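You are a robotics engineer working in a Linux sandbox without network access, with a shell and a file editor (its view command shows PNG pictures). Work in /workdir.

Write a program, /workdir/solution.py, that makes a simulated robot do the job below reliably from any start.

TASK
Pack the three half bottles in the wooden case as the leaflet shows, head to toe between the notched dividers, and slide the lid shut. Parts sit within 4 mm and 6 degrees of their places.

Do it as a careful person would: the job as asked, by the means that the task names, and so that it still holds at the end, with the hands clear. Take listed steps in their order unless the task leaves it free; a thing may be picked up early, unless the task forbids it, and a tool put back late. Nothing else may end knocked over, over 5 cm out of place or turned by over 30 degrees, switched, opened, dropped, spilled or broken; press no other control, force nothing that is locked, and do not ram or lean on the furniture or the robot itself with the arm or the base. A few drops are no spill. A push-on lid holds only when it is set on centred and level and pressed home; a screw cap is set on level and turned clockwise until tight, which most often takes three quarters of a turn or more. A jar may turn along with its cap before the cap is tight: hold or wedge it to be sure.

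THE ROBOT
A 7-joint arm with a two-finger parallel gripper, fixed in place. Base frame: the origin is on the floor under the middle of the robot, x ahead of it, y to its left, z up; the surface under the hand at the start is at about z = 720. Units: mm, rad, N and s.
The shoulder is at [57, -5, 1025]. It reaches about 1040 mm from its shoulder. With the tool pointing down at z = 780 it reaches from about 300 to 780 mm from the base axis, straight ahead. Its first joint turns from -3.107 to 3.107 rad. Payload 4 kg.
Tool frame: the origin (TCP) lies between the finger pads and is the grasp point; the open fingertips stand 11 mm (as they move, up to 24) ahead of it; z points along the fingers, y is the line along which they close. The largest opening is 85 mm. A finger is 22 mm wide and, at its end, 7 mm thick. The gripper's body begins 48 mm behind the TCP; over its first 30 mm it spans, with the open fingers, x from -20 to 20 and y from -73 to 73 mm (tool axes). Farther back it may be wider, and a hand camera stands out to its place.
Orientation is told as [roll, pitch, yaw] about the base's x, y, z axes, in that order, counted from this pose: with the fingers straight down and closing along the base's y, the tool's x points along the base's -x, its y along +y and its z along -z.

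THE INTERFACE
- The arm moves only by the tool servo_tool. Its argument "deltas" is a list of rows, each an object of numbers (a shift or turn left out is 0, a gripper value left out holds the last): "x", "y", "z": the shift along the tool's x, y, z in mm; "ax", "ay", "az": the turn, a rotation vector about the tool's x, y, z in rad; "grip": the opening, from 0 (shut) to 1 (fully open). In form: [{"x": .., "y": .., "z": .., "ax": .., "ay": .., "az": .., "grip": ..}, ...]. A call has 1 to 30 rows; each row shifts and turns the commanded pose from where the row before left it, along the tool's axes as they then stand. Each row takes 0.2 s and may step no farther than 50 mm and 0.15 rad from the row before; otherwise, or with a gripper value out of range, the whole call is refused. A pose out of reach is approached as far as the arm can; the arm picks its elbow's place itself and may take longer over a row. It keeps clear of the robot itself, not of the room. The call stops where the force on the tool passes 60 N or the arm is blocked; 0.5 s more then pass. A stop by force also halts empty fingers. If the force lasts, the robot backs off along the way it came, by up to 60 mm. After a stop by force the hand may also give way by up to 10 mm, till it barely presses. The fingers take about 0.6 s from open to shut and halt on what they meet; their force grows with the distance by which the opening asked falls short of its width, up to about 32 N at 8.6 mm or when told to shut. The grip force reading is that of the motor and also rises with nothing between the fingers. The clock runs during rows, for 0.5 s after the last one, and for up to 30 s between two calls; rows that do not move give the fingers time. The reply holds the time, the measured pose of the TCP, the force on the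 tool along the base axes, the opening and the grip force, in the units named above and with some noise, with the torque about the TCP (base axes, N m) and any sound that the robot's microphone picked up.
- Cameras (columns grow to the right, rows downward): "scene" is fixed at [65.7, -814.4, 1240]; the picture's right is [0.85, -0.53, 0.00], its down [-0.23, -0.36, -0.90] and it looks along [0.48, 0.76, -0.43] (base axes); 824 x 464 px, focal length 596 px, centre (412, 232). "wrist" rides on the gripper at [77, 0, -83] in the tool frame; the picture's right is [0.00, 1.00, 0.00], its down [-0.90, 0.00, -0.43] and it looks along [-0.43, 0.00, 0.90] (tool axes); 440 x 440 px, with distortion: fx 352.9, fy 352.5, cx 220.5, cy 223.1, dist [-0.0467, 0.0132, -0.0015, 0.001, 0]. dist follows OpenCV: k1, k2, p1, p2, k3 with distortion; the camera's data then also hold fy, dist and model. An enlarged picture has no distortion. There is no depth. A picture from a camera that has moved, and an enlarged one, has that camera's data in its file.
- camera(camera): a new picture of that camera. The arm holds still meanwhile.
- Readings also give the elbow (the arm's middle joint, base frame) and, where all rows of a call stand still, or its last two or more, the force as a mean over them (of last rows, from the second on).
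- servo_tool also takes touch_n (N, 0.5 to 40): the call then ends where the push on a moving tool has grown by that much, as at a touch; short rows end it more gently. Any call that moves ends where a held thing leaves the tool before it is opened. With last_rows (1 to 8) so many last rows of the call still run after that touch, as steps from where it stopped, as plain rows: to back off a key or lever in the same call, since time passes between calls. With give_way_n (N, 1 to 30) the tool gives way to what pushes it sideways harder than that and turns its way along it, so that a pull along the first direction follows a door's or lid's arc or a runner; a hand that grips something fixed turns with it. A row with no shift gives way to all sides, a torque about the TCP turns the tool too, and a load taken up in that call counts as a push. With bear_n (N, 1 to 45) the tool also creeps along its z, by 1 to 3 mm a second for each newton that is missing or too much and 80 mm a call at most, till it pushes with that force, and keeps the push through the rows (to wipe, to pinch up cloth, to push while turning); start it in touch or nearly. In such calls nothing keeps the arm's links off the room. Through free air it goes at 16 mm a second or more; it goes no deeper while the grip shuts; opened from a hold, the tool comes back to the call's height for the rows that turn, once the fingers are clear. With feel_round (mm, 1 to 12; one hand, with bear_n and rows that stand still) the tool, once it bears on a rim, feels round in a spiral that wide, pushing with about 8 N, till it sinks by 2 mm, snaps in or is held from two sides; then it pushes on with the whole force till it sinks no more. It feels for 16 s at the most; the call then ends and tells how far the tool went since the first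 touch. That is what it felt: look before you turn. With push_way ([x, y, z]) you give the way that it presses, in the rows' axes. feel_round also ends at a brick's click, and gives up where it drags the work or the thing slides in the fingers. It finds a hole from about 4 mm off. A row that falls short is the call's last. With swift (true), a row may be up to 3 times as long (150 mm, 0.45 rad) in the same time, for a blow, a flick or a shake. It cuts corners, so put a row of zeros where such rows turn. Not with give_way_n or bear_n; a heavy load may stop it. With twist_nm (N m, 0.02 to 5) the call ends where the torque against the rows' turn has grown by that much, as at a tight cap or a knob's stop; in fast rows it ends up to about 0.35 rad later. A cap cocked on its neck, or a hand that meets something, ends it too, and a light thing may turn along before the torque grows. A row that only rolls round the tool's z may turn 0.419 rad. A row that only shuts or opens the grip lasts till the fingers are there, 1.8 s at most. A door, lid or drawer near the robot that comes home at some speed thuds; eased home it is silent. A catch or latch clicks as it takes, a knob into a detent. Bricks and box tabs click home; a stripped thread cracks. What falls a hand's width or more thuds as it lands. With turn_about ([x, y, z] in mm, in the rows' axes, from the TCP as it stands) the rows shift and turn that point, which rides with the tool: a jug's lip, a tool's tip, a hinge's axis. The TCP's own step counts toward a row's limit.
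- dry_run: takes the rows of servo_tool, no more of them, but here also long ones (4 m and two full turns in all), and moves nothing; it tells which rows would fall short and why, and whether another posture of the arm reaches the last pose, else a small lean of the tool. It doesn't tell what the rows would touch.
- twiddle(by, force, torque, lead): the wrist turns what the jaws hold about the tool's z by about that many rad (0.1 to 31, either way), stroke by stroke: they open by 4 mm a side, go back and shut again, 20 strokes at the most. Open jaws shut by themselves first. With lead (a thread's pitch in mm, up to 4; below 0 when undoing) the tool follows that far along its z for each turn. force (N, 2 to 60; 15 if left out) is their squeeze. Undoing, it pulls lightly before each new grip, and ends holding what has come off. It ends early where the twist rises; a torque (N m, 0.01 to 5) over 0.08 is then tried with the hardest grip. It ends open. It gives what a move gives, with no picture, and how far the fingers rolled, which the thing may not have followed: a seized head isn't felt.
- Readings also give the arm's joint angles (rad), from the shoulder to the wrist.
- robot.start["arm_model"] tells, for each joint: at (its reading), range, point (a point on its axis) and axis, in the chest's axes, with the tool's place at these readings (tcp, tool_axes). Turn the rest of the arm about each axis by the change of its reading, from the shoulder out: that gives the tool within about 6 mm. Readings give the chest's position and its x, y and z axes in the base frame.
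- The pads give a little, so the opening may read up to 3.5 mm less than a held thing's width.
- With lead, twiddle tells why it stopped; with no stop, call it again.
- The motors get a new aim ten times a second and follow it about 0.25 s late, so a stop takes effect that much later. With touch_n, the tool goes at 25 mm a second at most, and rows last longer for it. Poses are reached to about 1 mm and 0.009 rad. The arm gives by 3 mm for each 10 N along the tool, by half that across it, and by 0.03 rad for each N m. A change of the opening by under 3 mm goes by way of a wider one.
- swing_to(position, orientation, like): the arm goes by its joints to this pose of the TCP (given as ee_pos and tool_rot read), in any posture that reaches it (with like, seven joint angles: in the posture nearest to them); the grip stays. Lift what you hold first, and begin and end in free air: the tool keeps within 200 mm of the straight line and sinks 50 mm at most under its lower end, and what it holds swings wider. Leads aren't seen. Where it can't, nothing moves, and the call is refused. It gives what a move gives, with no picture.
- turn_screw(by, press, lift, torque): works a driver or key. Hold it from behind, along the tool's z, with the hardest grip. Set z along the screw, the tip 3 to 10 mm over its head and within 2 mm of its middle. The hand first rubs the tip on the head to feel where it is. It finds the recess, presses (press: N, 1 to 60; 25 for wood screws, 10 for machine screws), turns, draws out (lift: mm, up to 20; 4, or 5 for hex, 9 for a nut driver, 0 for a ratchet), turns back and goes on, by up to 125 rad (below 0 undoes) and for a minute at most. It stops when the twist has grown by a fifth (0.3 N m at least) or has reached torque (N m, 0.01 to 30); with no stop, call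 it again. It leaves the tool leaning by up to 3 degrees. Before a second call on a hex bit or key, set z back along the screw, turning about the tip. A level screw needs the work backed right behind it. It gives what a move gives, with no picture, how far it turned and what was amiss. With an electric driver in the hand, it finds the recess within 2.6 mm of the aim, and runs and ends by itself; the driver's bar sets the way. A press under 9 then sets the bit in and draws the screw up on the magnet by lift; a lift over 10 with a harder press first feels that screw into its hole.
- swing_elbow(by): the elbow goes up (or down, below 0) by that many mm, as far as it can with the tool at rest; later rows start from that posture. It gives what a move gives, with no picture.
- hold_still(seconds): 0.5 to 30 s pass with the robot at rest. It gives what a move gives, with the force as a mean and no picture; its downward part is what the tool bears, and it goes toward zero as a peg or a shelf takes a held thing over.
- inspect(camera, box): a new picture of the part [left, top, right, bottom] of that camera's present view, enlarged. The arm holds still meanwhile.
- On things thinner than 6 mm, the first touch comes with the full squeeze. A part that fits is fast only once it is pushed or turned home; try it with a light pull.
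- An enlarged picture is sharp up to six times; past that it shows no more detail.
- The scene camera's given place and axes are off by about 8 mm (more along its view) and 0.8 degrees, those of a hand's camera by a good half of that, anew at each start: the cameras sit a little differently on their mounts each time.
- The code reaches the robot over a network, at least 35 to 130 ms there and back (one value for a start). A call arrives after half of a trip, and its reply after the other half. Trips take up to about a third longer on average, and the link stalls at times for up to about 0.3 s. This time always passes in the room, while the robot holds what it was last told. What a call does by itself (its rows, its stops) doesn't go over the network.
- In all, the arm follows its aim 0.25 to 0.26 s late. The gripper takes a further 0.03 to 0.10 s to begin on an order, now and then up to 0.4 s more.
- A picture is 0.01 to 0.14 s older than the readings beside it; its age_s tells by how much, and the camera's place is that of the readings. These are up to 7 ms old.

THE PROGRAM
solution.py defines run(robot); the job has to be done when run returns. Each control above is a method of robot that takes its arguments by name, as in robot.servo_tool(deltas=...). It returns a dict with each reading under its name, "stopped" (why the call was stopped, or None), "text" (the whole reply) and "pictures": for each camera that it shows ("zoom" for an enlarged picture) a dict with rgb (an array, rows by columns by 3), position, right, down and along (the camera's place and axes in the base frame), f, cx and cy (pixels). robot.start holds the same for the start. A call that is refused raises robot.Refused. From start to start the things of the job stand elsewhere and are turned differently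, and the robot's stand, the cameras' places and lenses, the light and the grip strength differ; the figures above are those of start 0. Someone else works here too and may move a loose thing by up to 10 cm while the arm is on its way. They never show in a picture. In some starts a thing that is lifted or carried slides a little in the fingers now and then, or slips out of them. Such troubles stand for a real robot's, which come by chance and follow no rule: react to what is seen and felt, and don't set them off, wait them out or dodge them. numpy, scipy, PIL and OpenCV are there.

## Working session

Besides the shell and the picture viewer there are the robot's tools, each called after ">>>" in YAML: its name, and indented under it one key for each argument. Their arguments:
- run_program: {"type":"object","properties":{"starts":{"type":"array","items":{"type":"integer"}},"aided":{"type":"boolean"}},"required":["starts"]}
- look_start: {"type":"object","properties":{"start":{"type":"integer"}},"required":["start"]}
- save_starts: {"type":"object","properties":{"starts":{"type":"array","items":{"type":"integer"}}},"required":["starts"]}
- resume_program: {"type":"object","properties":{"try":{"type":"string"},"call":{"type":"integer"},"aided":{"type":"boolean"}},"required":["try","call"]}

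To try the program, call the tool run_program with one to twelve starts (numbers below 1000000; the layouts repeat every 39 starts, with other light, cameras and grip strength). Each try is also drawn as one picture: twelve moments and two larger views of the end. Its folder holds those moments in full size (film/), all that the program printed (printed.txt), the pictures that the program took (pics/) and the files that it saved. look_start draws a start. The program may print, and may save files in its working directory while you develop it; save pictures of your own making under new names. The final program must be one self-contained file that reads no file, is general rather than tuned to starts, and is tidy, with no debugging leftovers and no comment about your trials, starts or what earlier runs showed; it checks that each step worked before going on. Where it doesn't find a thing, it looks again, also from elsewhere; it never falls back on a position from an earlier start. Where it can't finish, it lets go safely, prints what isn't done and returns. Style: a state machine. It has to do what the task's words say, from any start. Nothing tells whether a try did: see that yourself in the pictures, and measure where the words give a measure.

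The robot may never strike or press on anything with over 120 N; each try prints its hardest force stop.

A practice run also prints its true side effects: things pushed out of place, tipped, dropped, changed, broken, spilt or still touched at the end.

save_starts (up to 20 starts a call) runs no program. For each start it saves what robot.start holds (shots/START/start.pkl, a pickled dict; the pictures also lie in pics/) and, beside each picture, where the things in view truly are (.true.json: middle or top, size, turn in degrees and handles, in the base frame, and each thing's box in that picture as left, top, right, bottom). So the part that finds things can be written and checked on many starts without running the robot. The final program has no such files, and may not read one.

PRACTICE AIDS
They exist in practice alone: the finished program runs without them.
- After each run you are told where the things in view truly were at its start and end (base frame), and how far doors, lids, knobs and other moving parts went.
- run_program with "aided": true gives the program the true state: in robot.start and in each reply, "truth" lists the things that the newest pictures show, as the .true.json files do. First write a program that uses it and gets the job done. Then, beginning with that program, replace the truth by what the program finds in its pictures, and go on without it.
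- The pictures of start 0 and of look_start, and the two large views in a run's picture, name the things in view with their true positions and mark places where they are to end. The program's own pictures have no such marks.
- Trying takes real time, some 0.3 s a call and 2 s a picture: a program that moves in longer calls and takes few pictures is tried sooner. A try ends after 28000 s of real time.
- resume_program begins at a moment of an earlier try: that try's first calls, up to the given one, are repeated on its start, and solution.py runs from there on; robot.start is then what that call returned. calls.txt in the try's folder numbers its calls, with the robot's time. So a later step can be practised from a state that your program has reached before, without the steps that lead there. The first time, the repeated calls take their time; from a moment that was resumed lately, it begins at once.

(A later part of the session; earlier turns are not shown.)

>>> resume_program:
  try: "035_start341"
  call: 347

```text
start 341: the program ran to its end; ended at 762 s after 1 calls; force stops 0; side effects: none; picture: runs/039_start341/film.png
truly, at the start (base frame, mm): wooden case middle [555.0, 13.0, 769.0], turned -178.0 degrees; wide notched divider middle [410.0, 300.0, 745.0], turned -90.0 degrees; wide notched divider middle [450.0, 300.0, 745.0], turned -90.0 degrees; narrow notched divider middle [410.0, -300.0, 745.0], turned -90.0 degrees; narrow notched divider middle [450.0, -300.0, 745.0], turned -90.0 degrees; red wine half bottle middle [684.0, 300.0, 763.0], turned 180.0 degrees; white wine half bottle middle [610.0, 300.0, 763.0], turned 0.0 degrees; rose wine half bottle middle [536.0, 300.0, 763.0], turned 180.0 degrees; sliding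 lid middle [617.0, -314.0, 757.0], turned -90.0 degrees
truly, at the end (base frame, mm): wooden case middle [556.0, 13.0, 769.0], turned -178.0 degrees; wide notched divider middle [636.0, 15.0, 745.0], turned 92.0 degrees; wide notched divider middle [636.0, 15.0, 783.0], turned 92.0 degrees; narrow notched divider middle [475.0, 10.0, 745.0], turned 92.0 degrees; narrow notched divider middle [475.0, 10.0, 783.0], turned 92.0 degrees; red wine half bottle middle [553.0, 87.0, 763.0], turned 92.0 degrees; white wine half bottle middle [555.0, 13.0, 763.0], turned -88.0 degrees; rose wine half bottle middle [559.0, -61.0, 763.0], turned 92.0 degrees; sliding lid middle [617.0, -314.0, 757.0], turned -90.0 degrees; leaflet middle [860.0, 58.0, 853.0], turned -92.0 degrees
```

```bash
cd /workdir; cp /tmp/sol_035.py solution.py; md5sum solution.py runs/035_start324/solution.py
```

```text
3854fe6c881bce0842822c15d7bb4b87  solution.py
3854fe6c881bce0842822c15d7bb4b87  runs/035_start324/solution.py
```

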